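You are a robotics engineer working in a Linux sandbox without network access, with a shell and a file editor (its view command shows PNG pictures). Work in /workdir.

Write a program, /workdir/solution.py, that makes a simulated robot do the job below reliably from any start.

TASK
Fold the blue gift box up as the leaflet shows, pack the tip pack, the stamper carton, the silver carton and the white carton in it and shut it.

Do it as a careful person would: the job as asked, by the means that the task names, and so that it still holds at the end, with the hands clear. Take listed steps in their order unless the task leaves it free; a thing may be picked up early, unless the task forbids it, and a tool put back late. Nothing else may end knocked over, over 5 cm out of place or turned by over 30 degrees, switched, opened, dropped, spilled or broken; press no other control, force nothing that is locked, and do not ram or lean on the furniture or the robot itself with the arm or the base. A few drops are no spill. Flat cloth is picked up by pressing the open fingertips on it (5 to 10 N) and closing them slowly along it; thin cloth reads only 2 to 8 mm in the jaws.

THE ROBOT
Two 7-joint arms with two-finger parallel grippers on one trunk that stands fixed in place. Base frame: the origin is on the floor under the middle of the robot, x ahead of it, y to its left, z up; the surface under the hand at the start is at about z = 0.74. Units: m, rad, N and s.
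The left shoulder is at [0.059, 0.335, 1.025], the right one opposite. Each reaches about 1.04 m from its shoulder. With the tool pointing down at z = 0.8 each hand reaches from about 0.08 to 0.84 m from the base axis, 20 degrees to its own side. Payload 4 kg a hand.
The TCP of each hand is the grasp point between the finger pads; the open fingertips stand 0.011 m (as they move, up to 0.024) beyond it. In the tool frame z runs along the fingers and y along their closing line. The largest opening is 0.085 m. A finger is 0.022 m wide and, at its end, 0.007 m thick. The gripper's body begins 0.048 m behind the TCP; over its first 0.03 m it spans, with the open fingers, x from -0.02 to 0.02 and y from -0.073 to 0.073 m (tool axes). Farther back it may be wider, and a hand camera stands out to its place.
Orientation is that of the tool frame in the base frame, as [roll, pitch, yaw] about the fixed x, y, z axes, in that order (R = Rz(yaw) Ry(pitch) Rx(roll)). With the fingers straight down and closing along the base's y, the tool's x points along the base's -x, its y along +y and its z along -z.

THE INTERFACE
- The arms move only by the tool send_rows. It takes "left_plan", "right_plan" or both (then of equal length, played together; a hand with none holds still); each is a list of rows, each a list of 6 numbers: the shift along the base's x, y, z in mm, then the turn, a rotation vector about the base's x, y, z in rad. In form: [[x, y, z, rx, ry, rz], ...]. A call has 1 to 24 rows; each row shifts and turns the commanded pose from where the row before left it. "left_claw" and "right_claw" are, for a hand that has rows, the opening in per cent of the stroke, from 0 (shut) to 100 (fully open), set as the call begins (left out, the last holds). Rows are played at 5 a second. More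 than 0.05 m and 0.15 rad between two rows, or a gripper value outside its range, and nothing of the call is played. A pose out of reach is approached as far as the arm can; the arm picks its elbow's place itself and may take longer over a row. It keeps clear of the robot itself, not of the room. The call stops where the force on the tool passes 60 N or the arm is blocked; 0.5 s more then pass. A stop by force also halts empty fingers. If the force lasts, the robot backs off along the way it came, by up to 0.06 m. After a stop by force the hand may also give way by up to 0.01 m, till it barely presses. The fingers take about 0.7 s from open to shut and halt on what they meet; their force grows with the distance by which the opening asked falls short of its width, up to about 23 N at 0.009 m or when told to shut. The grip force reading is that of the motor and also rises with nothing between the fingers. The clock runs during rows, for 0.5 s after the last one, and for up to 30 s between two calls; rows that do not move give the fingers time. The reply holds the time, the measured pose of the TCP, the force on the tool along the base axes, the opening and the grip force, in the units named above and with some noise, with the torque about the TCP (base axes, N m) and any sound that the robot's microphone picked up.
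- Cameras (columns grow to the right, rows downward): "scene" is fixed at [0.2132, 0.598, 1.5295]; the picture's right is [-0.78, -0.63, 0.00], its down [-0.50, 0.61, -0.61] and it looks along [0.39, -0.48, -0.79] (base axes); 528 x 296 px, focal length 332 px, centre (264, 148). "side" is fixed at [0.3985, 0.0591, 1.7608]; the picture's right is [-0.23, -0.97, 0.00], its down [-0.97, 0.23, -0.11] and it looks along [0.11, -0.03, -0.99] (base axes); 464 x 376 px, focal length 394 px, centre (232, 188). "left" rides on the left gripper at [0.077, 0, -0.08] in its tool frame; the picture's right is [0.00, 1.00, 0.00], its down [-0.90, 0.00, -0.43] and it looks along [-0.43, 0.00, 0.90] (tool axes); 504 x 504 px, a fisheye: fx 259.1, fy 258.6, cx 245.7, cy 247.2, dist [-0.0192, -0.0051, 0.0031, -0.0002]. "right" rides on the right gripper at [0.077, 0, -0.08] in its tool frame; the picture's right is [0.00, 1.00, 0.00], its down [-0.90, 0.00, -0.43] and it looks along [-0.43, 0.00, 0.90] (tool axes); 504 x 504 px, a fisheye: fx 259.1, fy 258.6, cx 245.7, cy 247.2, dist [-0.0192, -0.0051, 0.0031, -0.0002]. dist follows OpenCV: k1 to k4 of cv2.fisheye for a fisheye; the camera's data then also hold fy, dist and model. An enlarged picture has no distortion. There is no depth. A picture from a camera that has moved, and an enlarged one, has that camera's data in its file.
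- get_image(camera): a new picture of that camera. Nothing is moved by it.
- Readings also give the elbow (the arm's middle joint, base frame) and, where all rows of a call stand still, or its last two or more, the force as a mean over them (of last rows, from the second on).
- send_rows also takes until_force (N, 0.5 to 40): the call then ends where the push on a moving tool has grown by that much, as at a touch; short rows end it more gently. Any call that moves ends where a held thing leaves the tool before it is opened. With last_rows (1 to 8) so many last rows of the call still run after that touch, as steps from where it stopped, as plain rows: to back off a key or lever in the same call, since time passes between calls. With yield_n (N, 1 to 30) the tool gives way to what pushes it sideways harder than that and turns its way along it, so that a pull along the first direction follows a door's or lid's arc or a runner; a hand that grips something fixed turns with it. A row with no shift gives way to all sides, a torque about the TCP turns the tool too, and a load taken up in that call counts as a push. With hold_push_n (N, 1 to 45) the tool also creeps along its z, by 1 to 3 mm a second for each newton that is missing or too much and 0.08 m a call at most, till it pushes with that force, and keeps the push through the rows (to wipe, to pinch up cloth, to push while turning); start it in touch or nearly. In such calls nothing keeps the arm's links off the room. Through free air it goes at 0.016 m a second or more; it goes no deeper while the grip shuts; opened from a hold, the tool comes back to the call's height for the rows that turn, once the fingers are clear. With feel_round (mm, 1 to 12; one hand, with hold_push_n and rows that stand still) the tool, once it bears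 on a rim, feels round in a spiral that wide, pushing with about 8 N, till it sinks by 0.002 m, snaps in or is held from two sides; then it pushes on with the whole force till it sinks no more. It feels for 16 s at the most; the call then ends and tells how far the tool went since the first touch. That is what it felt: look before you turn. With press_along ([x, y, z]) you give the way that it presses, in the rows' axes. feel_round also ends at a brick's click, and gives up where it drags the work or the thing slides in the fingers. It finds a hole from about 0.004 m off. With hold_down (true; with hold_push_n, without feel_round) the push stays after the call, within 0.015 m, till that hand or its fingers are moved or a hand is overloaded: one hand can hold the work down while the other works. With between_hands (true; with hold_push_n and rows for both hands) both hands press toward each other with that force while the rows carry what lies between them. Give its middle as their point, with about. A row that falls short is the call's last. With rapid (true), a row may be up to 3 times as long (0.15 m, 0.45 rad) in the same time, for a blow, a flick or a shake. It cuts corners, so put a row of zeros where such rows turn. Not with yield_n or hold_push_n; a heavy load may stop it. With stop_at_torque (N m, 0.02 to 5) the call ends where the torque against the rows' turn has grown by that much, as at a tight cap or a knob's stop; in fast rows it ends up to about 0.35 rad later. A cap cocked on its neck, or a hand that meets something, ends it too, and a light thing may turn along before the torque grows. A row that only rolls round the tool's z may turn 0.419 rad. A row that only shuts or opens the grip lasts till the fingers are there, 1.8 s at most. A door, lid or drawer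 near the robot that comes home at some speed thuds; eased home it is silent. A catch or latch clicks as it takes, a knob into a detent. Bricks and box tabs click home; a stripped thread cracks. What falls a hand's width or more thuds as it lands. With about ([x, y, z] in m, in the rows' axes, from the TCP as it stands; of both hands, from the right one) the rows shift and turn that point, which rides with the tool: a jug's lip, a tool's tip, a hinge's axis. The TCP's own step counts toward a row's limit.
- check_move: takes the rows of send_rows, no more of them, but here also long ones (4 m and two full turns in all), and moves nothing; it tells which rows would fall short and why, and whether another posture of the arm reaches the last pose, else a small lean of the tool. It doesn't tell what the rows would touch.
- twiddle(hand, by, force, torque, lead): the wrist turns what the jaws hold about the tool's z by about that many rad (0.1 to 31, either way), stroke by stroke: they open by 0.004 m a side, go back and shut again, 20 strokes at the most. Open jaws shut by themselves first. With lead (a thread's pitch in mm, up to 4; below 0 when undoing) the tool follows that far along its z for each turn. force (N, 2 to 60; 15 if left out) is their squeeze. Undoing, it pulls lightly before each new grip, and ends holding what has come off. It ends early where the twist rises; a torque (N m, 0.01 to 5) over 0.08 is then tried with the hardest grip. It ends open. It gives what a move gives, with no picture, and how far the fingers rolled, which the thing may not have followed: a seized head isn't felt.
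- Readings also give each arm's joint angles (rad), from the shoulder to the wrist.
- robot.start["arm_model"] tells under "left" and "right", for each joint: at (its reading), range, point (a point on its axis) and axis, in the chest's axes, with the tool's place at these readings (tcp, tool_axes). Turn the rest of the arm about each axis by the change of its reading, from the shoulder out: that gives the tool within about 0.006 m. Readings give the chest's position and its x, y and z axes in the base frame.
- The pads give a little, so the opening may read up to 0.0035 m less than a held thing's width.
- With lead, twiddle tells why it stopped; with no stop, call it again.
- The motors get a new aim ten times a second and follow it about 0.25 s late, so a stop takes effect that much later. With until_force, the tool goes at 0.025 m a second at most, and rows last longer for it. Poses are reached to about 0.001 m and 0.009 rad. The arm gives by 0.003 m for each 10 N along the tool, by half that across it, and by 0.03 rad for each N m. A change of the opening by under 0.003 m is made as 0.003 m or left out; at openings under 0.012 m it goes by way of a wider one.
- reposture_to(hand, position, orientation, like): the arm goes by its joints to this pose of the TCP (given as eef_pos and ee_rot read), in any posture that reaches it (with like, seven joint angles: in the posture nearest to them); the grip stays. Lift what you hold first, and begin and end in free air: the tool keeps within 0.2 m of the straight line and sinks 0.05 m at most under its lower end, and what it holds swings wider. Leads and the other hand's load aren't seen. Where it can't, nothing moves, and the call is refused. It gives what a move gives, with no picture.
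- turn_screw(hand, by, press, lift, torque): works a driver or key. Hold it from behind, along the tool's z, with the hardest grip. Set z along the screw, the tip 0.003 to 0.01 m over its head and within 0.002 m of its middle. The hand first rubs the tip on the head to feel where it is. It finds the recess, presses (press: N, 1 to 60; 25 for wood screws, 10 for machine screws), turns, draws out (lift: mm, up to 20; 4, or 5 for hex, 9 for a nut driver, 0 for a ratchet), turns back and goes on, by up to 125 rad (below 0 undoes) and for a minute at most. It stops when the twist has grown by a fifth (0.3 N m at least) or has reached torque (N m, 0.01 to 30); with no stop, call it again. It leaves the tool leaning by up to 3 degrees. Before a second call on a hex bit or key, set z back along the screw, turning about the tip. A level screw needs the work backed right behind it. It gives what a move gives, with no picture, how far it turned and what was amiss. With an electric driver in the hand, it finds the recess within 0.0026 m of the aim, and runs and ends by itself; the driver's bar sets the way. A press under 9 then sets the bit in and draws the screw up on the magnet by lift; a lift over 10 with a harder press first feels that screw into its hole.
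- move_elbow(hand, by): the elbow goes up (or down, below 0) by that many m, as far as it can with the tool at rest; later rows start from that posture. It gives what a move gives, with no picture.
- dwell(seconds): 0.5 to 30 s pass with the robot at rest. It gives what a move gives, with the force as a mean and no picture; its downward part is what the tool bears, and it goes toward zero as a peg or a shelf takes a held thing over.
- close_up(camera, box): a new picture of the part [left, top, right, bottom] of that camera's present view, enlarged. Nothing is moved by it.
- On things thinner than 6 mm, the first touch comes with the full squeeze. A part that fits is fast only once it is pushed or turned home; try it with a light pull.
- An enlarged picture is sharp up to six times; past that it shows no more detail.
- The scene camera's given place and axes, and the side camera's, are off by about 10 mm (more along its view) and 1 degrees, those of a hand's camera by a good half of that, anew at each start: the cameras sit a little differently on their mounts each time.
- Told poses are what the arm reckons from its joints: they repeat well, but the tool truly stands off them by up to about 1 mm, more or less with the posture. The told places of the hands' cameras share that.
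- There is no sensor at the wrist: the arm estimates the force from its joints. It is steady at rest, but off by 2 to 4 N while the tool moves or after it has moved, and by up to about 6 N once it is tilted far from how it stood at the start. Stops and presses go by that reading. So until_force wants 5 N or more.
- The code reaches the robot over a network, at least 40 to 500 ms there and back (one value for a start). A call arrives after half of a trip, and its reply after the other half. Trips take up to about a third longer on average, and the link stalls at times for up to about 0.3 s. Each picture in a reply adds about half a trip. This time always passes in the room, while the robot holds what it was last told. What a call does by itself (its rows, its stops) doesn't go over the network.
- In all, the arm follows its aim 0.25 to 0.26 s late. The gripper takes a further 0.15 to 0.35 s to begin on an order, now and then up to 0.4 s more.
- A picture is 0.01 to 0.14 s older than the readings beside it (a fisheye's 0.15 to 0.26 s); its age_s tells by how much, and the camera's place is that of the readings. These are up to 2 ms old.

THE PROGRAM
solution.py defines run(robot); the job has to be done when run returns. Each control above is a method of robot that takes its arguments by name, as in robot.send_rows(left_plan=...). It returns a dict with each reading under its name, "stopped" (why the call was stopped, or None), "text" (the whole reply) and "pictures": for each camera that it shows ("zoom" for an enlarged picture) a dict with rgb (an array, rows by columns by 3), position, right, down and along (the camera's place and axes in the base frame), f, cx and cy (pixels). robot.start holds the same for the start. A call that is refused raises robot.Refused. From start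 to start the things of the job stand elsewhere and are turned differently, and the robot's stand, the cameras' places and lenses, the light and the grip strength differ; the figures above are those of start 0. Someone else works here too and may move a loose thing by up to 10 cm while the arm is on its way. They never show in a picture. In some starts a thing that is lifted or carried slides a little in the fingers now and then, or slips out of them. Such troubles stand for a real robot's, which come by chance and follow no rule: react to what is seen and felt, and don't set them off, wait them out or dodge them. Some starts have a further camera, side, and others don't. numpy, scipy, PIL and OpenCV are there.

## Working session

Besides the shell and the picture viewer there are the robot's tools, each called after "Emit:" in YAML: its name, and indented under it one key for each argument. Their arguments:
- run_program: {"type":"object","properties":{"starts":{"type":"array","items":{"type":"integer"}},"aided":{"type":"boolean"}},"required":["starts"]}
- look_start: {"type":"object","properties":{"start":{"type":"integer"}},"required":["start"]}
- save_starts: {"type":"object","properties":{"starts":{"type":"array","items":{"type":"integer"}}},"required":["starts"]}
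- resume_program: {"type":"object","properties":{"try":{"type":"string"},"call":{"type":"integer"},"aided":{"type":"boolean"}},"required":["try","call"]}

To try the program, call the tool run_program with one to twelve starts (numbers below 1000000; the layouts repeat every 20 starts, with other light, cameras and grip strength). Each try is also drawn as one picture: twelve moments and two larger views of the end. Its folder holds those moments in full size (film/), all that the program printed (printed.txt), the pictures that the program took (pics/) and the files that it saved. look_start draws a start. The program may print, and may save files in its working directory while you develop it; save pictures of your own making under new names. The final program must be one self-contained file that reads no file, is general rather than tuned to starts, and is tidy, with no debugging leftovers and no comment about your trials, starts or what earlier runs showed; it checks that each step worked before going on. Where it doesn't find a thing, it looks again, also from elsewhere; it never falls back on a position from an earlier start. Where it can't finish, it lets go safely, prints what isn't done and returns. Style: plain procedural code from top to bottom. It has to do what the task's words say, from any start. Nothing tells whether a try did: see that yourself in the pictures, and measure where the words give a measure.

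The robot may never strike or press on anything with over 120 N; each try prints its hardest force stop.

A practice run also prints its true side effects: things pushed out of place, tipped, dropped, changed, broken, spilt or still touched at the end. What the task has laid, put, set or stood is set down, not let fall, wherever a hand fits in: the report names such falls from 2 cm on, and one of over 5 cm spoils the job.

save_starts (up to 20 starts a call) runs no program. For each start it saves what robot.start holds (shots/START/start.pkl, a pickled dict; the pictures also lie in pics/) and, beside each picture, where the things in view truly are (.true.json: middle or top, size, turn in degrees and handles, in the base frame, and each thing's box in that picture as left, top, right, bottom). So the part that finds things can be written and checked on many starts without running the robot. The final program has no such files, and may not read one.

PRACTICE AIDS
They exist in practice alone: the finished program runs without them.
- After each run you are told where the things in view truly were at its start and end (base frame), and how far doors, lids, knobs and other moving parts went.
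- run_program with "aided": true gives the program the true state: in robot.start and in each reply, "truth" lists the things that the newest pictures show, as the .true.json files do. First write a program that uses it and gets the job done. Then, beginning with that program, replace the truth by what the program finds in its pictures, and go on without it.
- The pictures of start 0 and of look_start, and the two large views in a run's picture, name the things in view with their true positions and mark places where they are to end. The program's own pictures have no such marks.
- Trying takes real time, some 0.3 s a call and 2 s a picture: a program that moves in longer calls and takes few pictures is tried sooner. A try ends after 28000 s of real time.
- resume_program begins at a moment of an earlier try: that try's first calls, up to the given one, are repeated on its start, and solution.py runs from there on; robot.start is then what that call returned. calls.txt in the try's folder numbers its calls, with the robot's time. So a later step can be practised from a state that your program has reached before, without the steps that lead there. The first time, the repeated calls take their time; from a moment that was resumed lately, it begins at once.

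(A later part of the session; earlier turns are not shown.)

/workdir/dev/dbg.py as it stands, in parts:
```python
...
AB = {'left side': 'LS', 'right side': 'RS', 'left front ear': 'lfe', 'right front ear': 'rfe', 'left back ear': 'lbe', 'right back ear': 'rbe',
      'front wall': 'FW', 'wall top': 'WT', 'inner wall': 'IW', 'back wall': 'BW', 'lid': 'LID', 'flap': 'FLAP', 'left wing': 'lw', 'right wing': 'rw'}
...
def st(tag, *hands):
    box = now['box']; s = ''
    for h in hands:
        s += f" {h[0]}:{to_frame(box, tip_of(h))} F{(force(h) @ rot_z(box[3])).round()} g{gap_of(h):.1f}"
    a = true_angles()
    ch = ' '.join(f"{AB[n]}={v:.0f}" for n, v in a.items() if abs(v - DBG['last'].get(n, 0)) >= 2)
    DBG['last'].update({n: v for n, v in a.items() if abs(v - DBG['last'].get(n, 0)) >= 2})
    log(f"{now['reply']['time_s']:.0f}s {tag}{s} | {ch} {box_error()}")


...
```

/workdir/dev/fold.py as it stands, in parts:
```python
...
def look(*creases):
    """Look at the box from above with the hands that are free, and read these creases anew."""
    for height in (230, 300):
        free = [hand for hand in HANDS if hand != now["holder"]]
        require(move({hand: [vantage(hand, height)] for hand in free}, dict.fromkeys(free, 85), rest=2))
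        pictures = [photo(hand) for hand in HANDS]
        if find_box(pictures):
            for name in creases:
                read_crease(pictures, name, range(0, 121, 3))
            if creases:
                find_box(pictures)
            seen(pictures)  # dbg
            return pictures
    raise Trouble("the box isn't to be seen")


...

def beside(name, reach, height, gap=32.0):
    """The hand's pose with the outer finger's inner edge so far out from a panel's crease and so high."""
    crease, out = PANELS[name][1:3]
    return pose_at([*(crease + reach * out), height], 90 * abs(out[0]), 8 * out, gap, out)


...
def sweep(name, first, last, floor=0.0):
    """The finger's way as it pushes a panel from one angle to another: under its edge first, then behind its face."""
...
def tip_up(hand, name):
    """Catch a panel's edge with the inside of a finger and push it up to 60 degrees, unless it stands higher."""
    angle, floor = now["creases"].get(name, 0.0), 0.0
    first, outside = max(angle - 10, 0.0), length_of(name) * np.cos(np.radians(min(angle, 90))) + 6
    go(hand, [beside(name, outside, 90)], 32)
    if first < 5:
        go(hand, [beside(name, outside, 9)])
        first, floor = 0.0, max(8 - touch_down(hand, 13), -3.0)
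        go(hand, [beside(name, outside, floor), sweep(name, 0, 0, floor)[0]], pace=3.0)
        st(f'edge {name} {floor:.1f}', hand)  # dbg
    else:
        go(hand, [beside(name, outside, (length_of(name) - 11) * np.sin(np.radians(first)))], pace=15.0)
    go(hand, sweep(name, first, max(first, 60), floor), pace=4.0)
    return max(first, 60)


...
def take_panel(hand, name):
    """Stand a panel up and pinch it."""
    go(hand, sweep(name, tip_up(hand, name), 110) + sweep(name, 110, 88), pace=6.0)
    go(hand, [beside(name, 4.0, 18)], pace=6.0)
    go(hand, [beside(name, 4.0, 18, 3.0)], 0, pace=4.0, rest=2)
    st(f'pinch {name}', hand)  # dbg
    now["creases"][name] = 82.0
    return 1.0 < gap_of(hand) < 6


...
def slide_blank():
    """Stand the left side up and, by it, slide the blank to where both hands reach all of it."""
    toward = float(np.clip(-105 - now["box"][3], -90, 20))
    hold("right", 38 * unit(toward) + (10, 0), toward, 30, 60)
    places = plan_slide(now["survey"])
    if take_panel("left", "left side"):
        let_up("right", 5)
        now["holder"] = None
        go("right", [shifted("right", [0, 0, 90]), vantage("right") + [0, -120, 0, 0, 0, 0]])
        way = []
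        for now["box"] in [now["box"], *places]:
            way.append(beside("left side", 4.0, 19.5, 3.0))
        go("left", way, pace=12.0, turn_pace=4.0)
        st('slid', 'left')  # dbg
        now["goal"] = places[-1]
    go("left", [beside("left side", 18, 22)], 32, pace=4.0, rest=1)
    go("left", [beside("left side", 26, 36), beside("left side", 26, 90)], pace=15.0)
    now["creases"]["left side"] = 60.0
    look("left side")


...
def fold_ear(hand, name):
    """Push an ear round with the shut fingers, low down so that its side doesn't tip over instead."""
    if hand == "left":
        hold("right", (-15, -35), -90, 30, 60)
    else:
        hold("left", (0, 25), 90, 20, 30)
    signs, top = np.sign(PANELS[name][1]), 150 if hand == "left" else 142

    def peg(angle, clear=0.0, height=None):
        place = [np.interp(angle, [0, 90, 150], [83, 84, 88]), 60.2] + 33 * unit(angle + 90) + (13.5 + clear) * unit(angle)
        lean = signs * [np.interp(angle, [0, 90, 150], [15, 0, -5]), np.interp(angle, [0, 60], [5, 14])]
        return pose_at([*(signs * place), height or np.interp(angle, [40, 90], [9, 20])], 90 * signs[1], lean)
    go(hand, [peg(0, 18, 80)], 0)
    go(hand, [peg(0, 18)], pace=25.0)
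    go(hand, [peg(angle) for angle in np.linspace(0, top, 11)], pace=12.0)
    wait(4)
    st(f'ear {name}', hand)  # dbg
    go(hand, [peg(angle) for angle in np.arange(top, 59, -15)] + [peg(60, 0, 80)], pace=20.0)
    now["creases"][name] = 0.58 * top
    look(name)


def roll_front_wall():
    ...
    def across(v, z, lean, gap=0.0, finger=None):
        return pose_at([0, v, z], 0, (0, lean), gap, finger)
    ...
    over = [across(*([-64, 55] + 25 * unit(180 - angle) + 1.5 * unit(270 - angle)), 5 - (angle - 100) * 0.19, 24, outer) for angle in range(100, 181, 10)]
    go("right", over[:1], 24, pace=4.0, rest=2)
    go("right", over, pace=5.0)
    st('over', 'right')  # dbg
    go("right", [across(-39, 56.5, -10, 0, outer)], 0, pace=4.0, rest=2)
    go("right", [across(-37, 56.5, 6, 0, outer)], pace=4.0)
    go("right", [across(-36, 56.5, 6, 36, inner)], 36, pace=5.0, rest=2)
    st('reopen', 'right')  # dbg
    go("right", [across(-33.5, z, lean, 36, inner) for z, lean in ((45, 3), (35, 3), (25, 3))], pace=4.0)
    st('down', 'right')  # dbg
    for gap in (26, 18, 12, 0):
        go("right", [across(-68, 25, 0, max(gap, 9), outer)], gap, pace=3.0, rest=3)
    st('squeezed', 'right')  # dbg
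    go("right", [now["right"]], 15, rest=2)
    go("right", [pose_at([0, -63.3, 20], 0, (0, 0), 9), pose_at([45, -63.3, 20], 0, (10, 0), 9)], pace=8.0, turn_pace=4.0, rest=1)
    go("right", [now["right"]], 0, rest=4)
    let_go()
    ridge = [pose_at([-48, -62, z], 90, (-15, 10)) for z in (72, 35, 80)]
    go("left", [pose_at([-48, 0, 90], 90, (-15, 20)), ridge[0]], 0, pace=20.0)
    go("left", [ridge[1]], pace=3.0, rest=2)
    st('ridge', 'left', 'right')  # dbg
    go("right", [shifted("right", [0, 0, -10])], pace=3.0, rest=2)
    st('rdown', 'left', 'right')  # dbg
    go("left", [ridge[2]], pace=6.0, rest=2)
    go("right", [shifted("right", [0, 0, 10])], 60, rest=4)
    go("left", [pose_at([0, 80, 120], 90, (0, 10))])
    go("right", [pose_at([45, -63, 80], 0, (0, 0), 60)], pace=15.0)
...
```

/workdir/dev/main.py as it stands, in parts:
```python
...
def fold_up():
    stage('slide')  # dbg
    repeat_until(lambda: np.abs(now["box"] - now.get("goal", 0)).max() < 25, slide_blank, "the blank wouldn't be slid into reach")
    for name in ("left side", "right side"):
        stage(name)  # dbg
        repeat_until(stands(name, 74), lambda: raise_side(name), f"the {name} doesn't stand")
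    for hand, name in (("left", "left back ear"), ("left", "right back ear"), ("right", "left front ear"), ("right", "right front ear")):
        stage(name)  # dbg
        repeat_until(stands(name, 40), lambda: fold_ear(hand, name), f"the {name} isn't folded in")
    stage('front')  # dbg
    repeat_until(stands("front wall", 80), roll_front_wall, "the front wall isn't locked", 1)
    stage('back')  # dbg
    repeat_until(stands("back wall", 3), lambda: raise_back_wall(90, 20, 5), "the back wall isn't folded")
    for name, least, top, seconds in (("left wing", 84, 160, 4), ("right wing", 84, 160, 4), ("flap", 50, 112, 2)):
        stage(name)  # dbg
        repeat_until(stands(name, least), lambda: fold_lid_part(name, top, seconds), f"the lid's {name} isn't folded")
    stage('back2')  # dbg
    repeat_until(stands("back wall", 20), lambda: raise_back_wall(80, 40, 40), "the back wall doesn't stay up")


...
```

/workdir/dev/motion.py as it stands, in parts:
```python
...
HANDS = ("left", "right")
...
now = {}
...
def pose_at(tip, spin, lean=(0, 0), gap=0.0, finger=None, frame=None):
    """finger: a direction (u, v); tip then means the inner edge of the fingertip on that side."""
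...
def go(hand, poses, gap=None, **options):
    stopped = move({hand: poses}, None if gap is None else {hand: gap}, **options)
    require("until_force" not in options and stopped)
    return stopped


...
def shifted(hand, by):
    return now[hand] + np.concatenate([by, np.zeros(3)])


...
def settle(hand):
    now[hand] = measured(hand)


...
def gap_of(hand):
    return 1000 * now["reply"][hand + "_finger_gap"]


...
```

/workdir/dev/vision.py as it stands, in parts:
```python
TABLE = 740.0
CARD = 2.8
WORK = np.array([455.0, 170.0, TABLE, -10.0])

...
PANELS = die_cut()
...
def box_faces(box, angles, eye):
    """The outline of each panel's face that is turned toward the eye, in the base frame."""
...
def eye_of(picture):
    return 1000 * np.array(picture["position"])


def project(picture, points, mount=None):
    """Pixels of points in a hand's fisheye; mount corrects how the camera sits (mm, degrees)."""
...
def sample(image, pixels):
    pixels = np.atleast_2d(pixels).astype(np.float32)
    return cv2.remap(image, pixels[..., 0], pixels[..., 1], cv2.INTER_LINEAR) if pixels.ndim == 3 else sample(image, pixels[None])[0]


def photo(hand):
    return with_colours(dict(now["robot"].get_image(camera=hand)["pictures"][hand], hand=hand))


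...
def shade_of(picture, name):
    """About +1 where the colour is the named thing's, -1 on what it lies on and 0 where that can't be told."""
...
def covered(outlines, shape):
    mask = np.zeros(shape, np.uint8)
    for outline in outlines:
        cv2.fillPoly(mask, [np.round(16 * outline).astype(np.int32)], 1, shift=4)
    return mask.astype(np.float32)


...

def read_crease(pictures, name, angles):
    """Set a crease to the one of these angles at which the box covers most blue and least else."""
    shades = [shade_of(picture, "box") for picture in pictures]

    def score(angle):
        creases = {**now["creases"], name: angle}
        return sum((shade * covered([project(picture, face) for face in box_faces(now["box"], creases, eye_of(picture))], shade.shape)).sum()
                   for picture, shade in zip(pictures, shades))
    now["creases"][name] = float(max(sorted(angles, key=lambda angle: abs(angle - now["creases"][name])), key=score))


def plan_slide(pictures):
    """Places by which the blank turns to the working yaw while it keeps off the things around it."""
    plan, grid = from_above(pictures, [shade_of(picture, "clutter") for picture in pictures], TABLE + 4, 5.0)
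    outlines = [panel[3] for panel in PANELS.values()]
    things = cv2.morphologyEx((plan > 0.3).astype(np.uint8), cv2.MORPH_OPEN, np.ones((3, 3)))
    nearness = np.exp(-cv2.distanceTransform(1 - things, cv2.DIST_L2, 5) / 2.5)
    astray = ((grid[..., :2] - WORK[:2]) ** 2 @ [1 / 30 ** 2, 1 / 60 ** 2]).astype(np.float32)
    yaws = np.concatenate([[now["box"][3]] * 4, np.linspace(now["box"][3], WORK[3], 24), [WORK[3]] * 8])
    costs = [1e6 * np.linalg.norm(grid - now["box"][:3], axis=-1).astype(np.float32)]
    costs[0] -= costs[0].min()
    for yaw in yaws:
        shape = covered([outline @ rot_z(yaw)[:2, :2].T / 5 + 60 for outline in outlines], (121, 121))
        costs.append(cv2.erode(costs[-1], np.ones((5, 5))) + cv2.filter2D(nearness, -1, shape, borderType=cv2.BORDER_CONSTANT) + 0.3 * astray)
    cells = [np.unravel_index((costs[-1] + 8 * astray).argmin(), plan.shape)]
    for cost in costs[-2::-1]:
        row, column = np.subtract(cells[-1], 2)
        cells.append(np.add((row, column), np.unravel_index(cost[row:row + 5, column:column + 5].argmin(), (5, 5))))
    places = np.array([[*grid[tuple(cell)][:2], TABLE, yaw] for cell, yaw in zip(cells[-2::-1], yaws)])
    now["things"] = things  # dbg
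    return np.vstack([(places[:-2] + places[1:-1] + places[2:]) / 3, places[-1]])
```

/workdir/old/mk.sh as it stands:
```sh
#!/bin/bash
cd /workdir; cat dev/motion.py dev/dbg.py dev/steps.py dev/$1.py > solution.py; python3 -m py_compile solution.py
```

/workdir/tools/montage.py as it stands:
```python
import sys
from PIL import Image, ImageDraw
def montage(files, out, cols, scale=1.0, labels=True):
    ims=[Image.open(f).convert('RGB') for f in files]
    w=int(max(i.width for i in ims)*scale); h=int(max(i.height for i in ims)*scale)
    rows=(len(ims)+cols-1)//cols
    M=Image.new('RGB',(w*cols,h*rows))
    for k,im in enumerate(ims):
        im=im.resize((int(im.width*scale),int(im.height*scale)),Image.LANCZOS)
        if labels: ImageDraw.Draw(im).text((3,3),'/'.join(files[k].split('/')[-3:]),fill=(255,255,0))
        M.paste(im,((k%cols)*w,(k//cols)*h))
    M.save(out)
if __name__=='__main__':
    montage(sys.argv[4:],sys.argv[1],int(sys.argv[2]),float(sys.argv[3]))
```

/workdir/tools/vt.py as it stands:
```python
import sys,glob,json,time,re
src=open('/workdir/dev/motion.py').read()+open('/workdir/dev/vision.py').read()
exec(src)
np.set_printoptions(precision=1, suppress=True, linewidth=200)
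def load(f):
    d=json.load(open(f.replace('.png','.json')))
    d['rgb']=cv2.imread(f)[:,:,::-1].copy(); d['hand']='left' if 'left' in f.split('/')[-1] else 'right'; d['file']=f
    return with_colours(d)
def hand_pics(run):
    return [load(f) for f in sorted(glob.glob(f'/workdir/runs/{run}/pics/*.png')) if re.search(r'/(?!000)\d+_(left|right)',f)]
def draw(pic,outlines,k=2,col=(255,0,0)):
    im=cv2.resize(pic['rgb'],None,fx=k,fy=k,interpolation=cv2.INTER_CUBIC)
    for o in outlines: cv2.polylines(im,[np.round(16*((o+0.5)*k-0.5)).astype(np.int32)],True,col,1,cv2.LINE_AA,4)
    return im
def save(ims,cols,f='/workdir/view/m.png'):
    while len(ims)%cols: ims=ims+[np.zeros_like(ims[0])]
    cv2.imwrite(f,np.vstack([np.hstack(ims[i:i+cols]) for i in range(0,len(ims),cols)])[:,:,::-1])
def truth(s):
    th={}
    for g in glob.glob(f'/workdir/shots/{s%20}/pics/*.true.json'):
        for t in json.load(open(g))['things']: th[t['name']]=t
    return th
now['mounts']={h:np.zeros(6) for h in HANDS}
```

```bash
cd /workdir; cut -c1-200 runs/026_start1/printed.txt | tail -22; cut -c1-230 runs/031_start1/printed.txt | tail -12;  cut -c1-200 runs/025_start1/printed.txt | tail -8; tail -12 runs/050_start13/log.txt | cut -c1-200; cat old/kin.py; tail -3 runs/050_start1/calls.txt | cut -c1-300
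```

```text
207s wait r:[  0.9 -63.3  28.1] e[-0.  -2.1 -1.8] F[-1.2 -3.9  6. ] g9.1 | LS=88 RS=88 lfe=90 rfe=90 lbe=100 rbe=87 FW=91 WT=58 IW=121 box[0. 0. 1.] 0 t0
210s z20 r:[  1.  -63.4  27.8] e[0.7 0.  7.8] F[-2.4 -3.6 18.2] g9.1 | LS=88 RS=88 lfe=90 rfe=90 lbe=100 rbe=87 FW=90 WT=60 IW=120 box[0. 0. 1.] 0 t0
212s z14 r:[  1.3 -63.4  25.8] e[ 1.1 -0.  11.8] F[-4.2 -6.  25.1] g9.1 | LS=88 RS=88 lfe=90 rfe=90 lbe=100 rbe=87 FW=90 WT=60 IW=119 box[0. 0. 1.] 0 t0
214s z8 r:[  2.  -63.2  20.4] e[ 1.6  0.1 12.4] F[-3.3 -5.6 26. ] g9.1 | LS=88 RS=88 lfe=90 rfe=90 lbe=100 rbe=87 FW=90 WT=61 IW=119 box[0. 0. 1.] 0 t0
217s open r:[  2.8 -62.6  21.1] e[ 2.5  0.8 12.9] F[-0.4  1.7  2. ] g20.6 | LS=88 RS=88 lfe=90 rfe=90 lbe=100 rbe=87 FW=90 WT=52 IW=114 box[0. 0. 1.] 0 t0
219s shut r:[ -0.7 -63.5   5.1] e[-0.7  0.  -3.9] F[0.1 2.3 2.2] g9.1 | LS=88 RS=88 lfe=90 rfe=90 lbe=100 rbe=87 FW=90 WT=59 IW=120 box[0. 0. 1.] 0 t0
 0.065, 1.787, -0.613, 0.716, -0.963]
left_elbow: [0.357, 0.314, 1.3229]
right_eef_pos: [0.4936, 0.1091, 0.7694]
right_ee_rot: [3.14, 0.0, -0.122]
right_wrist_force: [0.4, 2.3, 2.2]
right_mean force: [0.6, 2.32, 1.92]
right_wrist_torque: [0.02, -0.28, 0.12]
right_finger_gap: 0.0091
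right_grasp_force: 25.5
right_joint angles: [0.803, 1.004, 0.028, 1.147, -0.026, 0.993, -0.895]
right_elbow: [0.31, -0.0778, 1.251]
right joints allow a turn about the tool's z of: [2.618, -4.538]
chest position: [-0.0006, -0.0003, 1.0247]
chest axes: [[1.0, 0.0, 0.0006], [0.0, 1.0, 0.0001], [-0.0006, -0.0001, 1.0]]
223s open r:[ -1.1 -63.4   5.8] e[-1.1  0.1 -4. ] F[-1.5  0.5 -1. ] g30.4 | LS=88 RS=88 lfe=90 rfe=90 lbe=100 rbe=87 FW=89 WT=51 IW=114 box[0. 0. 1.] 0 t0
227s shut r:[ 44.1 -63.5  18.2] e[-0.9 -0.2 -1.8] F[-1.5  3.4  0.2] g9.1 | LS=88 RS=88 rfe=90 lbe=100 rbe=87 FW=91 WT=58 IW=121 box[ 0. -1.  1.] 0 t0
232s over l:[-48.6 -62.2  72.3] e[-0.6 -0.1  0.2] F[ 2.3 -0.   0.9] g0.0 r:[ 45.9 -65.1  18. ] e[ 0.9 -1.8 -2. ] F[-0.   0.4 -0.3] g9.1 | LS=88 RS=88 rfe=90 lbe=100 rbe=87 FW=90 WT=59 IW=120 box[ 2. -2.  2.] 0 t0
235s z50 l:[-48.2 -63.   53.8] e[-0.4 -0.8  3.7] F[0.4 0.9 9.6] g0.0 r:[ 46.  -65.2  18. ] e[ 1.  -1.9 -2. ] F[ 0.7  0.3 -0.5] g9.1 | LS=88 RS=88 rfe=90 lbe=100 rbe=87 FW=90 WT=59 IW=120 box[ 2. -2.  2.] 0 t0
236s z45 l:[-48.1 -63.3  53.5] e[-0.2 -1.1  8.4] F[-2.7  2.  18.8] g0.0 r:[ 46.1 -65.2  18. ] e[ 1.1 -2.  -2. ] F[ 1.6 -0.1 -0.5] g9.1 | LS=88 RS=88 rfe=90 lbe=100 rbe=87 FW=90 WT=60 IW=120 box[ 3. -2.  2.] 0 t1
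238s z40 l:[-48.  -63.4  53.4] e[-0.2 -1.1 13.2] F[-4.7  1.7 29. ] g0.0 r:[ 46.3 -65.3  18. ] e[ 1.2 -2.  -2. ] F[ 2.7 -0.2 -0.2] g9.1 | LS=88 RS=88 rfe=90 lbe=100 rbe=87 FW=90 WT=60 IW=119 box[ 3. -2.  2.] 0 t1
240s z35 l:[-47.7 -63.7  53.1] e[-0.  -1.3 17.9] F[-7.9  3.  39.6] g0.0 r:[ 46.5 -65.5  17.9] e[ 1.4 -2.2 -2.1] F[ 3.  -0.3 -0.5] g9.1 | LS=88 RS=88 rfe=90 lbe=100 rbe=87 FW=90 WT=61 IW=119 box[ 3. -3.  2.] 0 t1
242s rdown l:[-47.4 -62.9  52.3] e[ 0.2 -0.5 17.1] F[-6.8  4.  36.8] g0.0 r:[ 46.6 -65.2  16.8] e[ 1.6 -1.9  6.8] F[-0.9 -5.5 10.9] g9.1 | LS=88 RS=88 rfe=90 lbe=100 rbe=87 FW=90 WT=71 IW=109 box[ 3. -3.  2.] 0 t1
245s up r:[ 47.  -65.1  15.9] e[ 2.  -1.8  5.9] F[ 0.  -2.7  8.9] g9.5 | LS=89 RS=89 lfe=90 rfe=90 lbe=100 rbe=87 FW=90 WT=79 IW=102 box[ 3. -2.  2.] 0 t0
250s rest r:[ 47.2 -65.1  23.9] e[ 1.3 -1.8 -1.5] F[0.4 0.5 0.7] g59.8 | LS=88 RS=88 lfe=90 rfe=90 lbe=100 rbe=87 FW=90 WT=73 IW=106 box[ 3. -3.  2.] 0 t0
187s reopen r:[  0.3 -52.   59.7] e[0.2 1.6 1.3] F[-0.6 -0.3  3.5] g36.0 | LS=85 RS=78 lfe=90 rfe=90 lbe=100 rbe=87 FW=90 WT=12 IW=78 box[0. 0. 1.] 0 t0
189s down45 r:[  0.3 -48.6  52.2] e[0.1 2.4 6.1] F[-2.3 -1.6  9.4] g37.4 | LS=85 RS=79 lfe=91 rfe=92 lbe=100 rbe=87 FW=91 WT=11 IW=87 box[0. 0. 1.] 0 t0
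191s down35 r:[  0.6 -49.8  43.9] e[0.5 1.4 8.8] F[-3.1 -4.7 14.6] g37.1 | LS=85 RS=81 lfe=93 rfe=91 lbe=100 rbe=87 FW=91 WT=11 IW=100 box[0. 0. 1.] 0 t0
193s down25 r:[  0.5 -49.7  36.7] e[ 0.5  1.7 11.3] F[-4.9 -6.6 17.7] g39.2 | LS=85 RS=82 lfe=92 rfe=91 lbe=100 rbe=87 FW=91 WT=14 IW=108 box[0. 0. 1.] 0 t0
196s gap26 r:[  0.8 -54.3  32.5] e[0.8 0.4 7.4] F[-3.5 -5.  12.2] g27.6 | LS=85 RS=84 lfe=91 rfe=91 lbe=100 rbe=87 FW=91 WT=20 IW=115 box[0. 0. 1.] 0 t0
198s gap18 r:[  0.9 -57.   30.9] e[0.8 1.9 5.7] F[-1.8 -2.9  9.1] g22.0 | LS=86 RS=86 lfe=90 rfe=90 lbe=100 rbe=87 FW=90 WT=24 IW=121 box[0. 0. 1.] 0 t0
201s gap12 r:[  0.8 -59.6  30. ] e[0.8 2.2 4.9] F[-0.9 -1.5  8.4] g16.4 | LS=87 RS=87 lfe=90 rfe=90 lbe=100 rbe=87 FW=90 WT=32 IW=126 box[0. 0. 1.] 0 t0
202s gap0 r:[  1.  -61.   29.9] e[1.  2.3 4.9] F[-1.1 -1.2  7. ] g14.0 | LS=87 RS=87 lfe=90 rfe=90 lbe=100 rbe=87 FW=90 WT=40 IW=125 box[0. 0. 1.] 0 t0
278s ear right front ear r:[ 55.5 -43.   17. ] F[-1. -2.  0.] g0.0 | RS=78 rfe=144 box[-0.4  0.2] 0.3 t0
282s   look [463.4 165.7  -7.3] [43, 222] box[-0.4  0.2] 0.3 t0 LS=79/78 RS=79/78 lfe=80/83 rfe=103/84 lbe=96/96 rbe=101/97
== front (call 132, 282s)
294s edge inner wall -0.5 r:[  -0.1 -149.3    2.3] F[ -0. -14.   7.] g33.8 |  box[-0.4  0.2] 0.3 t0
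304s pinch inner wall r:[  -0.  -122.1   19.1] F[-0.  3.  1.] g2.7 | FW=4 WT=6 IW=72 box[-0.6  1.2] 0.3 t0
313s carried r:[ -0.6 -64.   72.5] F[-0. -3. -8.] g2.7 | lfe=89 rfe=89 FW=89 WT=-2 IW=11 box[-0.6  1.2] 0.3 t1
317s over r:[ -0.5 -27.8  61.1] F[-2.  1.  6.] g23.9 | FW=85 WT=10 IW=83 box[-0.6  1.2] 0.3 t0
323s reopen r:[  1.  -54.3  59.8] F[ 0. -0.  4.] g36.1 | FW=87 box[-0.6  1.2] 0.3 t0
326s down r:[  1.1 -48.1  43.7] F[-5. -9. 28.] g38.4 | LS=81 RS=81 FW=91 IW=101 box[-0.6  1.2] 0.3 t0
335s squeezed r:[  1.3 -59.2  36.6] F[-1.  2. 18.] g15.2 | LS=86 RS=86 WT=24 IW=127 box[-0.6  1.2] 0.3 t0
   >> left hand out of reach, approached as far as the arm can: row 10 (row 10: joint 5, 7 at its end (1 is at the shoulder); short by 0.002 m and 0.14 rad)
Not done: a move was stopped: left hand out of reach, approached as far as the arm can: row 10 (row 10: joint 5, 7 at its end (1 is at the shoulder); short by 0.002 m and 0.14 rad)
import pickle, numpy as np, sys
from scipy.spatial.transform import Rotation
exec(open('/workdir/dev/motion.py').read())
np.set_printoptions(precision=3,suppress=True,linewidth=200)
START=pickle.load(open('/workdir/shots/1/start.pkl','rb'))
def chain(h,q,start=START):
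    m=start['arm_model'][h]; R=np.eye(3); t=np.zeros(3); pts=[];axs=[]
    for k,a in enumerate(q):
        p=R@np.array(m['point'][k])+t; ax=R@np.array(m['axis'][k]); ax/=np.linalg.norm(ax)
        pts.append(p);axs.append(ax)
        D=Rotation.from_rotvec(ax*(a-m['at'][k])).as_matrix()
        R=D@R; t=D@(t-p)+p
    c=np.array(start['chest position'])
    return R@np.array(m['tcp'])+t+c, R@np.array(m['tool_axes']).T, np.array(pts)+c, np.array(axs)
if __name__=='__main__':
    print(chain('right',[-0.068, 1.337, -1.724, 1.562, 1.353, 1.459, 3.063]))
    for s in range(0,20):
        d=pickle.load(open(f'/workdir/shots/{s}/start.pkl','rb'))
        print(s,d['left_eef_pos'],d['left_joint angles'],d['right_eef_pos'],d['right_joint angles'],d['chest position'],np.array(d['left_ee_rot']),np.array(d['right_ee_rot']))
160 333.3 s send_rows
161 338.9 s send_rows
162 341.8 s send_rows
```

```bash
cd /workdir; python3 - <<'E'
import pickle,numpy as np
np.set_printoptions(precision=3,suppress=True)
d=pickle.load(open('shots/1/start.pkl','rb'))
m=d['arm_model']['left']
print(m.keys() if isinstance(m,dict) else type(m))
print(m)
E
```

```text
dict_keys(['at', 'range', 'point', 'axis', 'slides', 'tcp', 'tool_axes'])
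{'at': [-0.09268, 0.41783, -0.54454, 1.40447, 0.21502, 1.37689, 2.68763], 'range': [[-3.05433, 3.05433], [-2.19911, 2.19911], [-3.05433, 3.05433], [0.03491, 2.53073], [-3.05433, 3.05433], [-2.04204, 2.04204], [-3.05433, 3.05433]], 'point': [[0.06, 0.33, -0.1284], [0.0595, 0.3354, 0.0], [0.1439, 0.3496, 0.1923], [0.2264, 0.3518, 0.3859], [0.4077, 0.2562, 0.3474], [0.5011, 0.2104, 0.3272], [0.5012, 0.21, 0.1597]], 'axis': [[0.0, 0.0, -1.0], [-0.0926, 0.9957, 0.0], [0.4041, 0.0376, 0.914], [0.3922, 0.8955, -0.2102], [0.8819, -0.431, -0.1911], [0.439, 0.8985, -0.0008], [0.0012, -0.0014, -1.0]], 'slides': [False, False, False, False, False, False, False], 'tcp': [0.5014, 0.2098, 0.0177], 'tool_axes': [[-1.0, 0.0005, -0.0012], [0.0005, 1.0, -0.0014], [0.0012, -0.0014, -1.0]]}
```

```bash
cd /workdir
python3 - <<'E'
import json,glob
L=json.load(open('runs/050_start13/looks.json')); print([l['call'] for l in L])
E
ls runs/050_start13/pics | grep png | tail -12; python3 tools/montage.py view/m.png 2 1.6 $(ls runs/050_start13/pics/*.png | tail -14 | sed -n '5,6p;13,14p')
```

```text
[21, 40, 48, 58, 65, 73, 85, 93, 101, 108, 116, 124, 132]
117_left.png
118_right.png
127_left.png
128_right.png
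135_left.png
136_right.png
144_left.png
145_right.png
153_left.png
154_right.png
162_left.png
164_right.png
```

View /workdir/view/m.png

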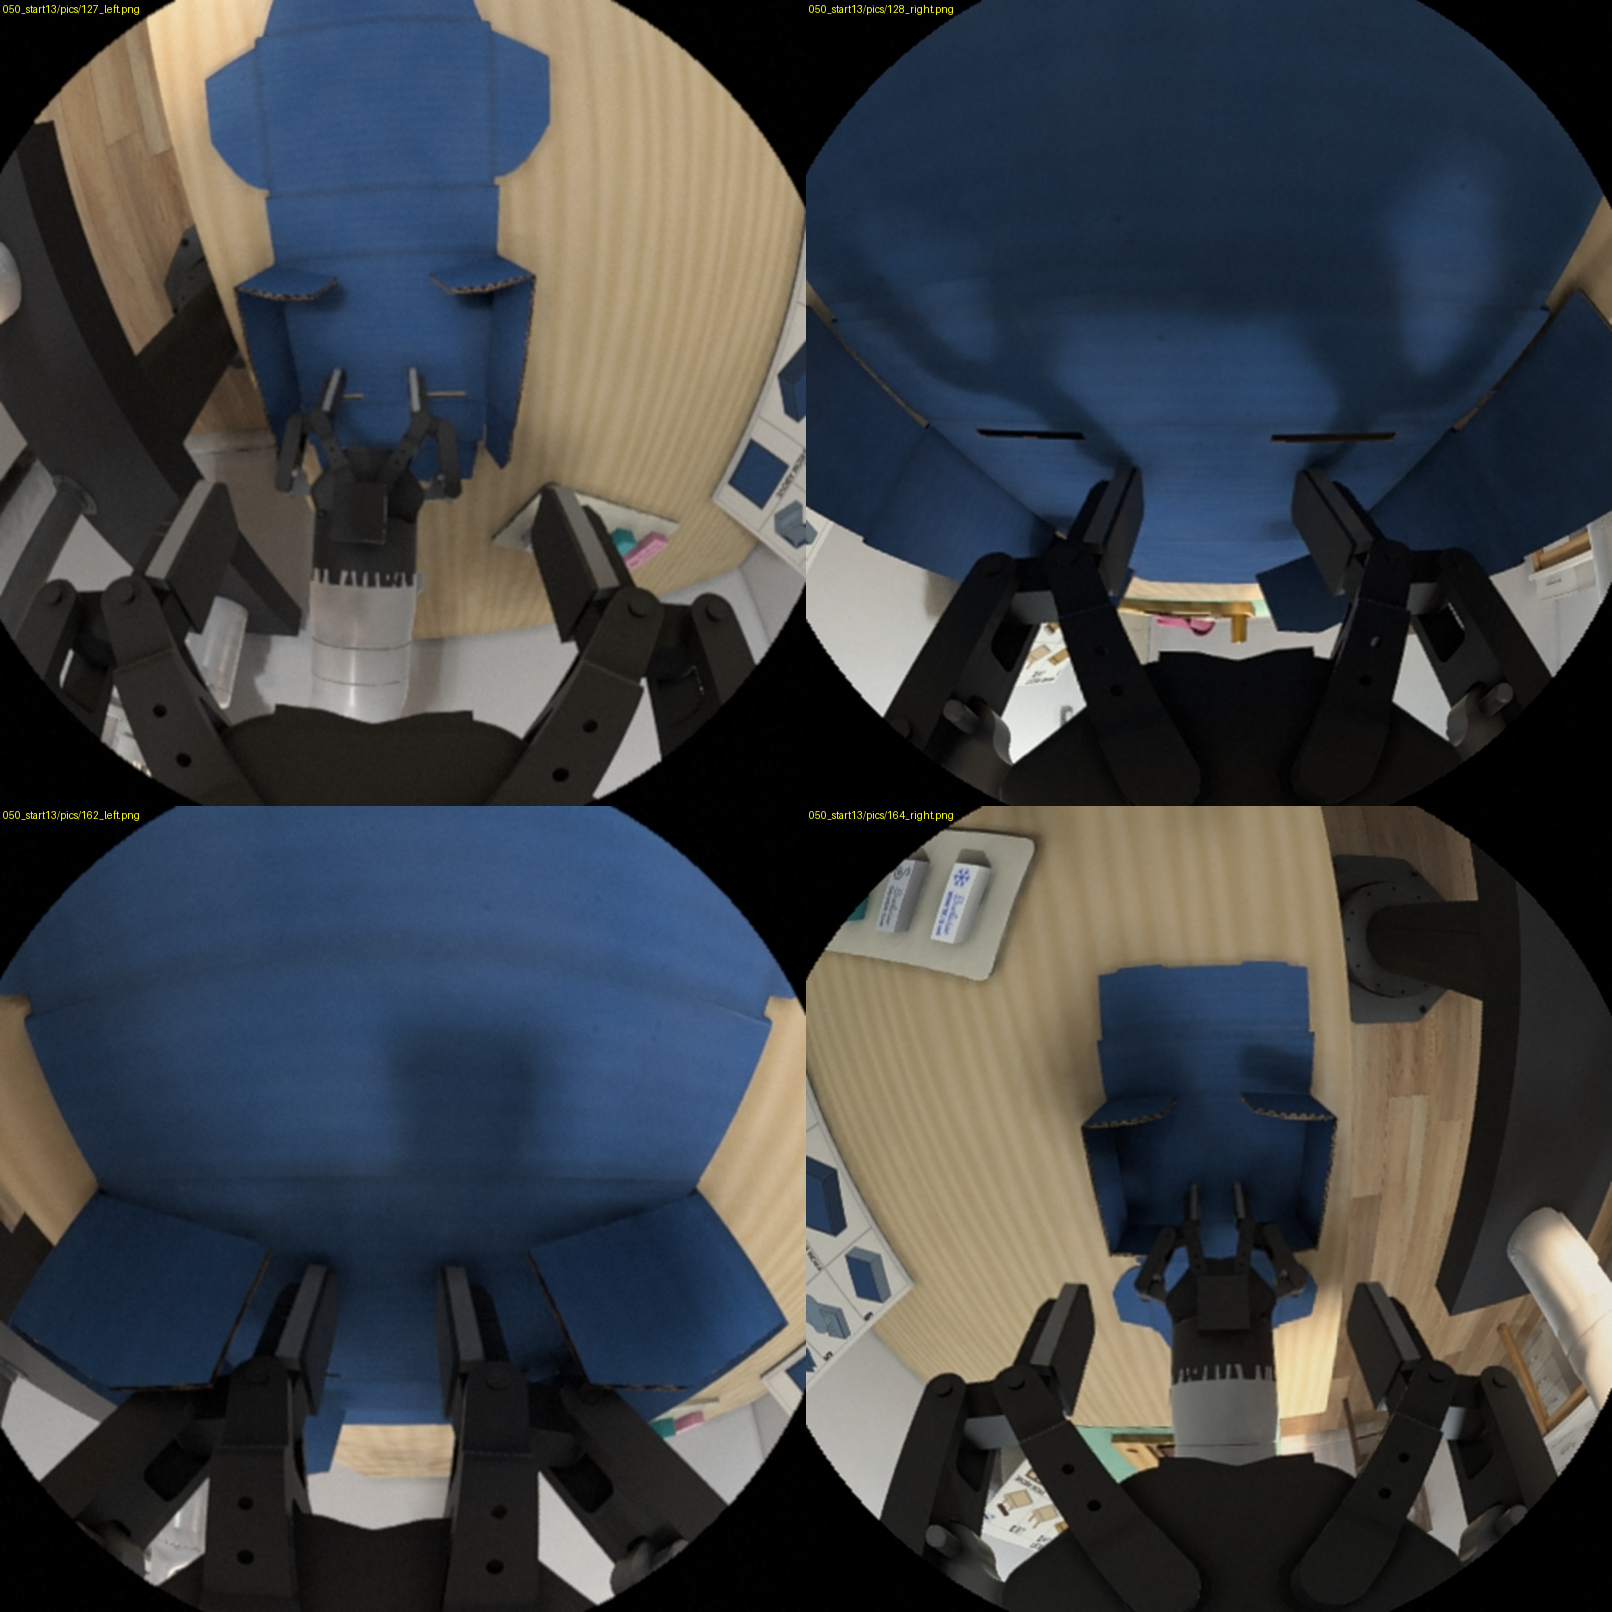

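```bash
cd /workdir; python3 - <<'E'
s=open('dev/vision.py').read()
s=s.replace('[455.0, 170.0, TABLE','[485.0, 170.0, TABLE')
a=s.index('def read_crease'); b=s.index('def plan_slide')
s=s[:a]+'''def read_crease(pictures, name, angles):
    """Set a crease to that angle at which the box covers most blue and the panel's rim most of the brown cut edge."""
    shades = [shade_of(picture, "box") for picture in pictures]
    cuts = [cv2.GaussianBlur(cv2.morphologyEx(picture["tint"], cv2.MORPH_BLACKHAT, np.ones((7, 7))), (0, 0), 1.0) for picture in pictures]

    def score(angle):
        total = 0.0
        for picture, shade, cut in zip(pictures, shades, cuts):
            outlines = [project(picture, face) for face in box_faces(now["box"], {**now["creases"], name: angle}, eye_of(picture))]
            total += (shade * covered(outlines, shade.shape)).sum() + 100 * sample(cut, outlines[list(PANELS).index(name)]).sum()
        return total
    now["creases"][name] = float(max(angles, key=score))


'''+s[b:]
open('dev/vision.py','w').write(s)

s=open('dev/fold.py').read()
s=s.replace('''        pictures = [photo(hand) for hand in HANDS]
        if find_box''','''        for hand in free:
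            settle(hand)
        pictures = [photo(hand) for hand in HANDS]
        if find_box''')
s=s.replace('''def beside(name, reach, height, gap=32.0):
    """The hand's pose with the outer finger's inner edge so far out from a panel's crease and so high."""
    crease, out = PANELS[name][1:3]
    return pose_at([*(crease + reach * out), height], 90 * abs(out[0]), 8 * out, gap, out)
''','''def stance(name):
    """The jaws' opening at a panel, and the lean that keeps the inner finger off the card."""
    return (85.0, 3.0) if PANELS[name][2][0] else (32.0, 8.0)


def beside(name, reach, height, gap=None):
    """The hand's pose with the outer finger's inner edge so far out from a panel's crease and so high."""
    (crease, out), (wide, lean) = PANELS[name][1:3], stance(name)
    return pose_at([*(crease + reach * out), height], 90 * abs(out[0]), lean * out, gap or wide, out)


def pinching(name, height=18.0, gap=3.0):
    return beside(name, 1.5 + 18 * np.tan(np.radians(stance(name)[1])), height, gap)
''')
s=s.replace('go(hand, [beside(name, outside, 90)], 32)','go(hand, [beside(name, outside, 90)], stance(name)[0])')
s=s.replace('''    go(hand, sweep(name, tip_up(hand, name), 110) + sweep(name, 110, 88), pace=6.0)
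    go(hand, [beside(name, 4.0, 18)], pace=6.0)
    go(hand, [beside(name, 4.0, 18, 3.0)], 0, pace=4.0, rest=2)
''','''    go(hand, sweep(name, tip_up(hand, name), 110) + sweep(name, 110, 90) + [pinching(name, gap=None)], pace=6.0)
    if stance(name)[0] > 32:
        go(hand, [pinching(name, gap=58), pinching(name, gap=32)], 32, pace=7.0, rest=1)
    go(hand, [pinching(name)], 0, pace=4.0, rest=2)
''')
s=s.replace('way.append(beside("left side", 4.0, 19.5, 3.0))','way.append(pinching("left side", 19.5))')
s=s.replace('''    go("left", [beside("left side", 18, 22)], 32, pace=4.0, rest=1)
    go("left", [beside("left side", 26, 36), beside("left side", 26, 90)], pace=15.0)
''','''    go("left", [now["left"]], 85, rest=3)
    go("left", [shifted("left", [0, 0, 70])], pace=15.0)
''')
s=s.replace('''        lean = signs * [np.interp(angle, [0, 90, 150], [15, 0, -5]), np.interp(angle, [0, 60], [5, 14])]
        return pose_at([*(signs * place), height or np.interp(angle, [40, 90], [9, 20])], 90 * signs[1], lean)
''','''        lean = signs * [np.interp(angle, [0, 90, 150], [15 if spin else 5, 0, -4]), np.interp(angle, [0, 60], [8, 14])]
        return pose_at([*(signs * place), height or np.interp(angle, [40, 90], [9, 20])], spin, lean)
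''')
s=s.replace('''    signs, top = np.sign(PANELS[name][1]), 150 if hand == "left" else 142
''','''    signs, top = np.sign(PANELS[name][1]), 142
    spin = 0 if name == "left back ear" else 90 * signs[1]
''')
s=s.replace('''    go("right", [across(-33.5, z, lean, 36, inner) for z, lean in ((45, 3), (35, 3), (25, 3))], pace=4.0)
    st('down', 'right')  # dbg
    for gap in (26, 18, 12, 0):
        go("right", [across(-68, 25, 0, max(gap, 9), outer)], gap, pace=3.0, rest=3)
    st('squeezed', 'right')  # dbg
''','''    for gap, v, z in ((36, -74, 42), (32, -74, 31), (24, -73, 24), (16, -72, 22), (0, -70, 22)):
        go("right", [across(v, z, 0, max(gap, 9), outer)], gap, pace=3.0, rest=2)
        st(f'squeeze {gap}', 'right')  # dbg
''')
s=s.replace('pose_at([45, -63.3, 20], 0, (10, 0), 9)','pose_at([45, -63.3, 20], 0, (15, 0), 9)')
s=s.replace('90, (-15, 10)) for z','90, (-5, 10)) for z').replace('90, (-15, 20)), ridge[0]]','90, (-5, 20)), ridge[0]]')
open('dev/fold.py','w').write(s)
s=open('dev/dbg.py').read()
s=s.replace('''g{gap_of(h):.1f}"''','''g{gap_of(h):.1f} q{np.array(now['reply'][h + '_joint angles'])[[2, 4, 5, 6]]}"''')
open('dev/dbg.py','w').write(s)
E
cat > tools/t5.py <<'E'
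exec(open('/workdir/tools/vt.py').read())
exec(open('/workdir/dev/dbg.py').read())
def looks(run):
    L=json.load(open(f'/workdir/runs/{run}/looks.json')); A=hand_pics(run)
    A=A[len(A)-2*len(L):]
    return [(l,A[2*i:2*i+2]) for i,l in enumerate(L)]
def setup(l):
    now['box']=np.array(l['box']); now['creases']=dict(l['creases']); now['mounts']={h:np.array(m) for h,m in l['mounts'].items()}
if __name__=='__main__':
  for run in sys.argv[1:]:
    for l,P in looks(run):
        setup(l); out=[]
        for n in list(now['creases']):
            t0=time.time(); read_crease(P,n,range(0,121,3)); out.append(f"{AB[n]}={now['creases'][n]:.0f}/{l['truth'][n]['now']:.0f}")
        print(l['call'],l['holder'],*out)
E
python3 tools/t5.py 050_start1 050_start13; ./mk.py stop='left wing'
```

```text
21 right
39 None LS=48/48
47 right LS=51/48
57 right LS=84/84
64 None LS=84/84
72 right LS=84/84
84 right LS=84/84 RS=81/83
92 right LS=69/69 RS=81/82 lbe=105/100
100 right LS=69/69 RS=72/72 lbe=105/100 rbe=102/97
107 None LS=69/69 RS=72/72 lbe=102/100 rbe=99/97
115 left LS=66/70 RS=72/72 lbe=102/95 rbe=78/96
123 left LS=78/79 RS=72/72 lbe=99/92 rbe=99/96 lfe=87/82
131 left LS=78/79 RS=78/78 lbe=99/92 rbe=102/96 lfe=87/82 rfe=87/82
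21 right
40 None LS=48/48
48 right LS=51/48
58 right LS=81/83
65 None LS=81/83
73 right LS=78/83
85 right LS=78/83 RS=81/82
93 right LS=69/70 RS=81/82 lbe=102/98
101 right LS=69/70 RS=72/70 lbe=102/98 rbe=102/98
108 None LS=69/70 RS=69/70 lbe=99/98 rbe=99/98
116 left LS=66/70 RS=69/70 lbe=102/96 rbe=105/97
124 left LS=78/78 RS=69/70 lbe=102/96 rbe=105/97 lfe=87/83
132 left LS=78/78 RS=78/78 lbe=102/96 rbe=105/97 lfe=87/83 rfe=87/84
841 lines
```

```bash
cd /workdir; sed -i 's/stands(name, 40), lambda: fold_ear/stands(name, 65), lambda: fold_ear/' dev/main.py; ./mk.py stop='left wing'
```

```text
841 lines
```

Emit:
run_program:
  starts: [8,14]
  aided: true

```text
start 8: the program ran to its end; ended at 317 s after 174 calls; force stops 0; side effects: none; picture: runs/051_start8/film.png
truly, at the start (base frame, m): blue gift box middle [0.369, 0.127, 0.741], turned -73.0 degrees; tip pack middle [0.58, -0.152, 0.756], turned 90.0 degrees; blue gift box inside top [0.371, 0.127, 0.743], turned -73.0 degrees; stamper carton middle [0.507, -0.155, 0.76], turned 93.0 degrees; silver carton middle [0.439, -0.158, 0.759], turned 91.0 degrees; white carton middle [0.375, -0.161, 0.759], turned 92.0 degrees; blue gift box lid middle [0.538, 0.177, 0.741], turned to -0.0 degrees (shut 90.0, open 0.0); blue gift box right lid wing middle [0.568, 0.087, 0.741], turned to 0.0 degrees (shut 90.0, open 0.0); blue gift box back wall middle [0.456, 0.153, 0.741], turned to -0.0 degrees (shut 90.0, open 0.0); blue gift box right back ear middle [0.486, 0.052, 0.741], turned to 0.0 degrees (shut 90.0, open 0.0); blue gift box lid flap middle [0.616, 0.201, 0.741], turned to -0.0 degrees (shut 90.0, open 0.0); blue gift box left lid wing middle [0.514, 0.269, 0.741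], turned to 0.0 degrees (shut 90.0, open 0.0); blue gift box left back ear middle [0.425, 0.254, 0.741], turned to 0.0 degrees (shut 90.0, open 0.0); cream parts board middle [0.475, -0.157, 0.744], turned 93.0 degrees; blue gift box right side middle [0.4, 0.026, 0.741], turned to -0.0 degrees (shut 90.0, open 0.0); blue gift box left side middle [0.339, 0.228, 0.741], turned to -0.0 degrees (shut 90.0, open 0.0)
truly, at the end (base frame, m): blue gift box middle [0.504, 0.171, 0.742], turned -9.0 degrees; tip pack middle [0.58, -0.152, 0.756], turned 90.0 degrees; blue gift box inside top [0.504, 0.173, 0.743], turned -9.0 degrees; stamper carton middle [0.507, -0.155, 0.76], turned 93.0 degrees; silver carton middle [0.439, -0.158, 0.759], turned 91.0 degrees; white carton middle [0.375, -0.161, 0.759], turned 92.0 degrees; blue gift box inner wall middle [0.492, 0.096, 0.794], turned to 73.4 degrees (shut 90.0, open 0.0); blue gift box wall top middle [0.489, 0.075, 0.782], turned to 33.9 degrees (shut 90.0, open 0.0); blue gift box left back ear middle [0.456, 0.246, 0.769], turned to 83.2 degrees (shut 90.0, open 0.0); blue gift box left front ear middle [0.438, 0.114, 0.769], turned to 82.9 degrees (shut 90.0, open 0.0); blue gift box right back ear middle [0.571, 0.229, 0.769], turned to 81.3 degrees (shut 90.0, open 0.0); blue gift box front wall middle [0.491, 0.09, 0.76], turned to 50.6 degrees (shut 90.0, open 0.0); blue gift box right front ear middle [0.548, 0.097, 0.769], turned to 83.8 degrees (shut 90.0, open 0.0); blue gift box left side middle [0.42, 0.184, 0.766], turned to 82.8 degrees (shut 90.0, open 0.0); blue gift box right side middle [0.587, 0.158, 0.766], turned to 83.0 degrees (shut 90.0, open 0.0); blue gift box back wall middle [0.517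, 0.261, 0.742], turned to -0.4 degrees (shut 90.0, open 0.0)
truly, parts that move: blue gift box lid turns from 90 (shut) to 0 (open) degrees: -0 at the start, -0 to 0.1 on the way, -0 at the end; blue gift box right lid wing turns from 90 (shut) to 0 (open) degrees: 0 at the start, 0 to 0.5 on the way, 0.5 at the end; blue gift box back wall turns from 90 (shut) to 0 (open) degrees: -0 at the start, -0.5 to 2.3 on the way, -0.4 at the end; blue gift box right back ear turns from 90 (shut) to 0 (open) degrees: 0 at the start, -23.9 to 143.1 on the way, 81.3 at the end; blue gift box lid flap turns from 90 (shut) to 0 (open) degrees: -0 at the start, -0 to -0 on the way, -0 at the end; blue gift box left lid wing turns from 90 (shut) to 0 (open) degrees: 0 at the start, 0 to 0 on the way, 0 at the end; blue gift box left back ear turns from 90 (shut) to 0 (open) degrees: 0 at the start, -22.5 to 145.2 on the way, 83.2 at the end; blue gift box right side turns from 90 (shut) to 0 (open) degrees: -0 at the start, -0 to 145 on the way, 83 at the end
Not done: the front wall isn't locked

start 14: the program ran to its end; ended at 322 s after 173 calls; force stops 0; side effects: none; picture: runs/051_start14/film.png
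truly, at the start (base frame, m): blue gift box middle [0.389, 0.149, 0.741], turned -55.0 degrees; tip pack middle [0.438, -0.114, 0.756], turned -118.0 degrees; blue gift box inside top [0.391, 0.15, 0.743], turned -55.0 degrees; stamper carton middle [0.504, -0.144, 0.76], turned -115.0 degrees; silver carton middle [0.565, -0.173, 0.759], turned -117.0 degrees; white carton middle [0.623, -0.2, 0.759], turned -116.0 degrees; blue gift box right side middle [0.45, 0.063, 0.741], turned to -0.0 degrees (shut 90.0, open 0.0); cream parts board middle [0.533, -0.158, 0.744], turned -115.0 degrees; blue gift box right back ear middle [0.524, 0.114, 0.741], turned to 0.0 degrees (shut 90.0, open 0.0); blue gift box back wall middle [0.464, 0.201, 0.741], turned to -0.0 degrees (shut 90.0, open 0.0); blue gift box right front ear middle [0.374, 0.01, 0.741], turned to -0.0 degrees (shut 90.0, open 0.0); blue gift box front wall middle [0.315, 0.097, 0.741], turned to -0.0 degrees (shut 90.0, open 0.0); blue gift box wall top middle [0.292, 0.082, 0.741], turned to -0.0 degrees (shut 90.0, open 0.0); blue gift box right lid wing middle [0.591, 0.174, 0.741], turned to 0.0 degrees (shut 90.0, open 0.0); blue gift box lid middle [0.534, 0.25, 0.741], turned to -0.0 degrees (shut 90.0, open 0.0); blue gift box left side middle [0.329, 0.236, 0.741], turned to -0.0 degrees (shut 90.0, open 0.0)
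truly, at the end (base frame, m): blue gift box middle [0.512, 0.175, 0.742], turned -8.0 degrees; tip pack middle [0.438, -0.114, 0.756], turned -118.0 degrees; blue gift box inside top [0.512, 0.177, 0.743], turned -8.0 degrees; stamper carton middle [0.504, -0.144, 0.76], turned -115.0 degrees; silver carton middle [0.565, -0.173, 0.759], turned -117.0 degrees; white carton middle [0.623, -0.2, 0.759], turned -116.0 degrees; blue gift box inner wall middle [0.501, 0.101, 0.794], turned to 73.5 degrees (shut 90.0, open 0.0); blue gift box wall top middle [0.498, 0.08, 0.783], turned to 34.3 degrees (shut 90.0, open 0.0); blue gift box left back ear middle [0.464, 0.25, 0.769], turned to 82.5 degrees (shut 90.0, open 0.0); blue gift box left front ear middle [0.447, 0.117, 0.769], turned to 82.7 degrees (shut 90.0, open 0.0); blue gift box front wall middle [0.5, 0.095, 0.76], turned to 51.7 degrees (shut 90.0, open 0.0); blue gift box right back ear middle [0.58, 0.233, 0.769], turned to 82.3 degrees (shut 90.0, open 0.0); blue gift box right front ear middle [0.558, 0.101, 0.77], turned to 82.4 degrees (shut 90.0, open 0.0); blue gift box left side middle [0.428, 0.187, 0.766], turned to 82.7 degrees (shut 90.0, open 0.0); blue gift box back wall middle [0.525, 0.265, 0.742], turned to -0.2 degrees (shut 90.0, open 0.0); blue gift box right side middle [0.596, 0.163, 0.765], turned to 81.3 degrees (shut 90.0, open 0.0)
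truly, parts that move: blue gift box right side turns from 90 (shut) to 0 (open) degrees: -0 at the start, -0 to 141.9 on the way, 81.3 at the end; blue gift box right back ear turns from 90 (shut) to 0 (open) degrees: 0 at the start, -15.6 to 144.5 on the way, 82.3 at the end; blue gift box back wall turns from 90 (shut) to 0 (open) degrees: -0 at the start, -0.5 to 1.9 on the way, -0.2 at the end; blue gift box right front ear turns from 90 (shut) to 0 (open) degrees: -0 at the start, -15.6 to 142.8 on the way, 82.4 at the end; blue gift box front wall turns from 90 (shut) to 0 (open) degrees: -0 at the start, -0.2 to 90.6 on the way, 51.7 at the end; blue gift box wall top turns from 90 (shut) to 0 (open) degrees: -0 at the start, -0.7 to 60.9 on the way, 34.3 at the end; blue gift box right lid wing turns from 90 (shut) to 0 (open) degrees: 0 at the start, 0 to 0.5 on the way, 0.5 at the end; blue gift box lid turns from 90 (shut) to 0 (open) degrees: -0 at the start, -0.1 to 0.1 on the way, -0.1 at the end
Not done: the front wall isn't locked
```

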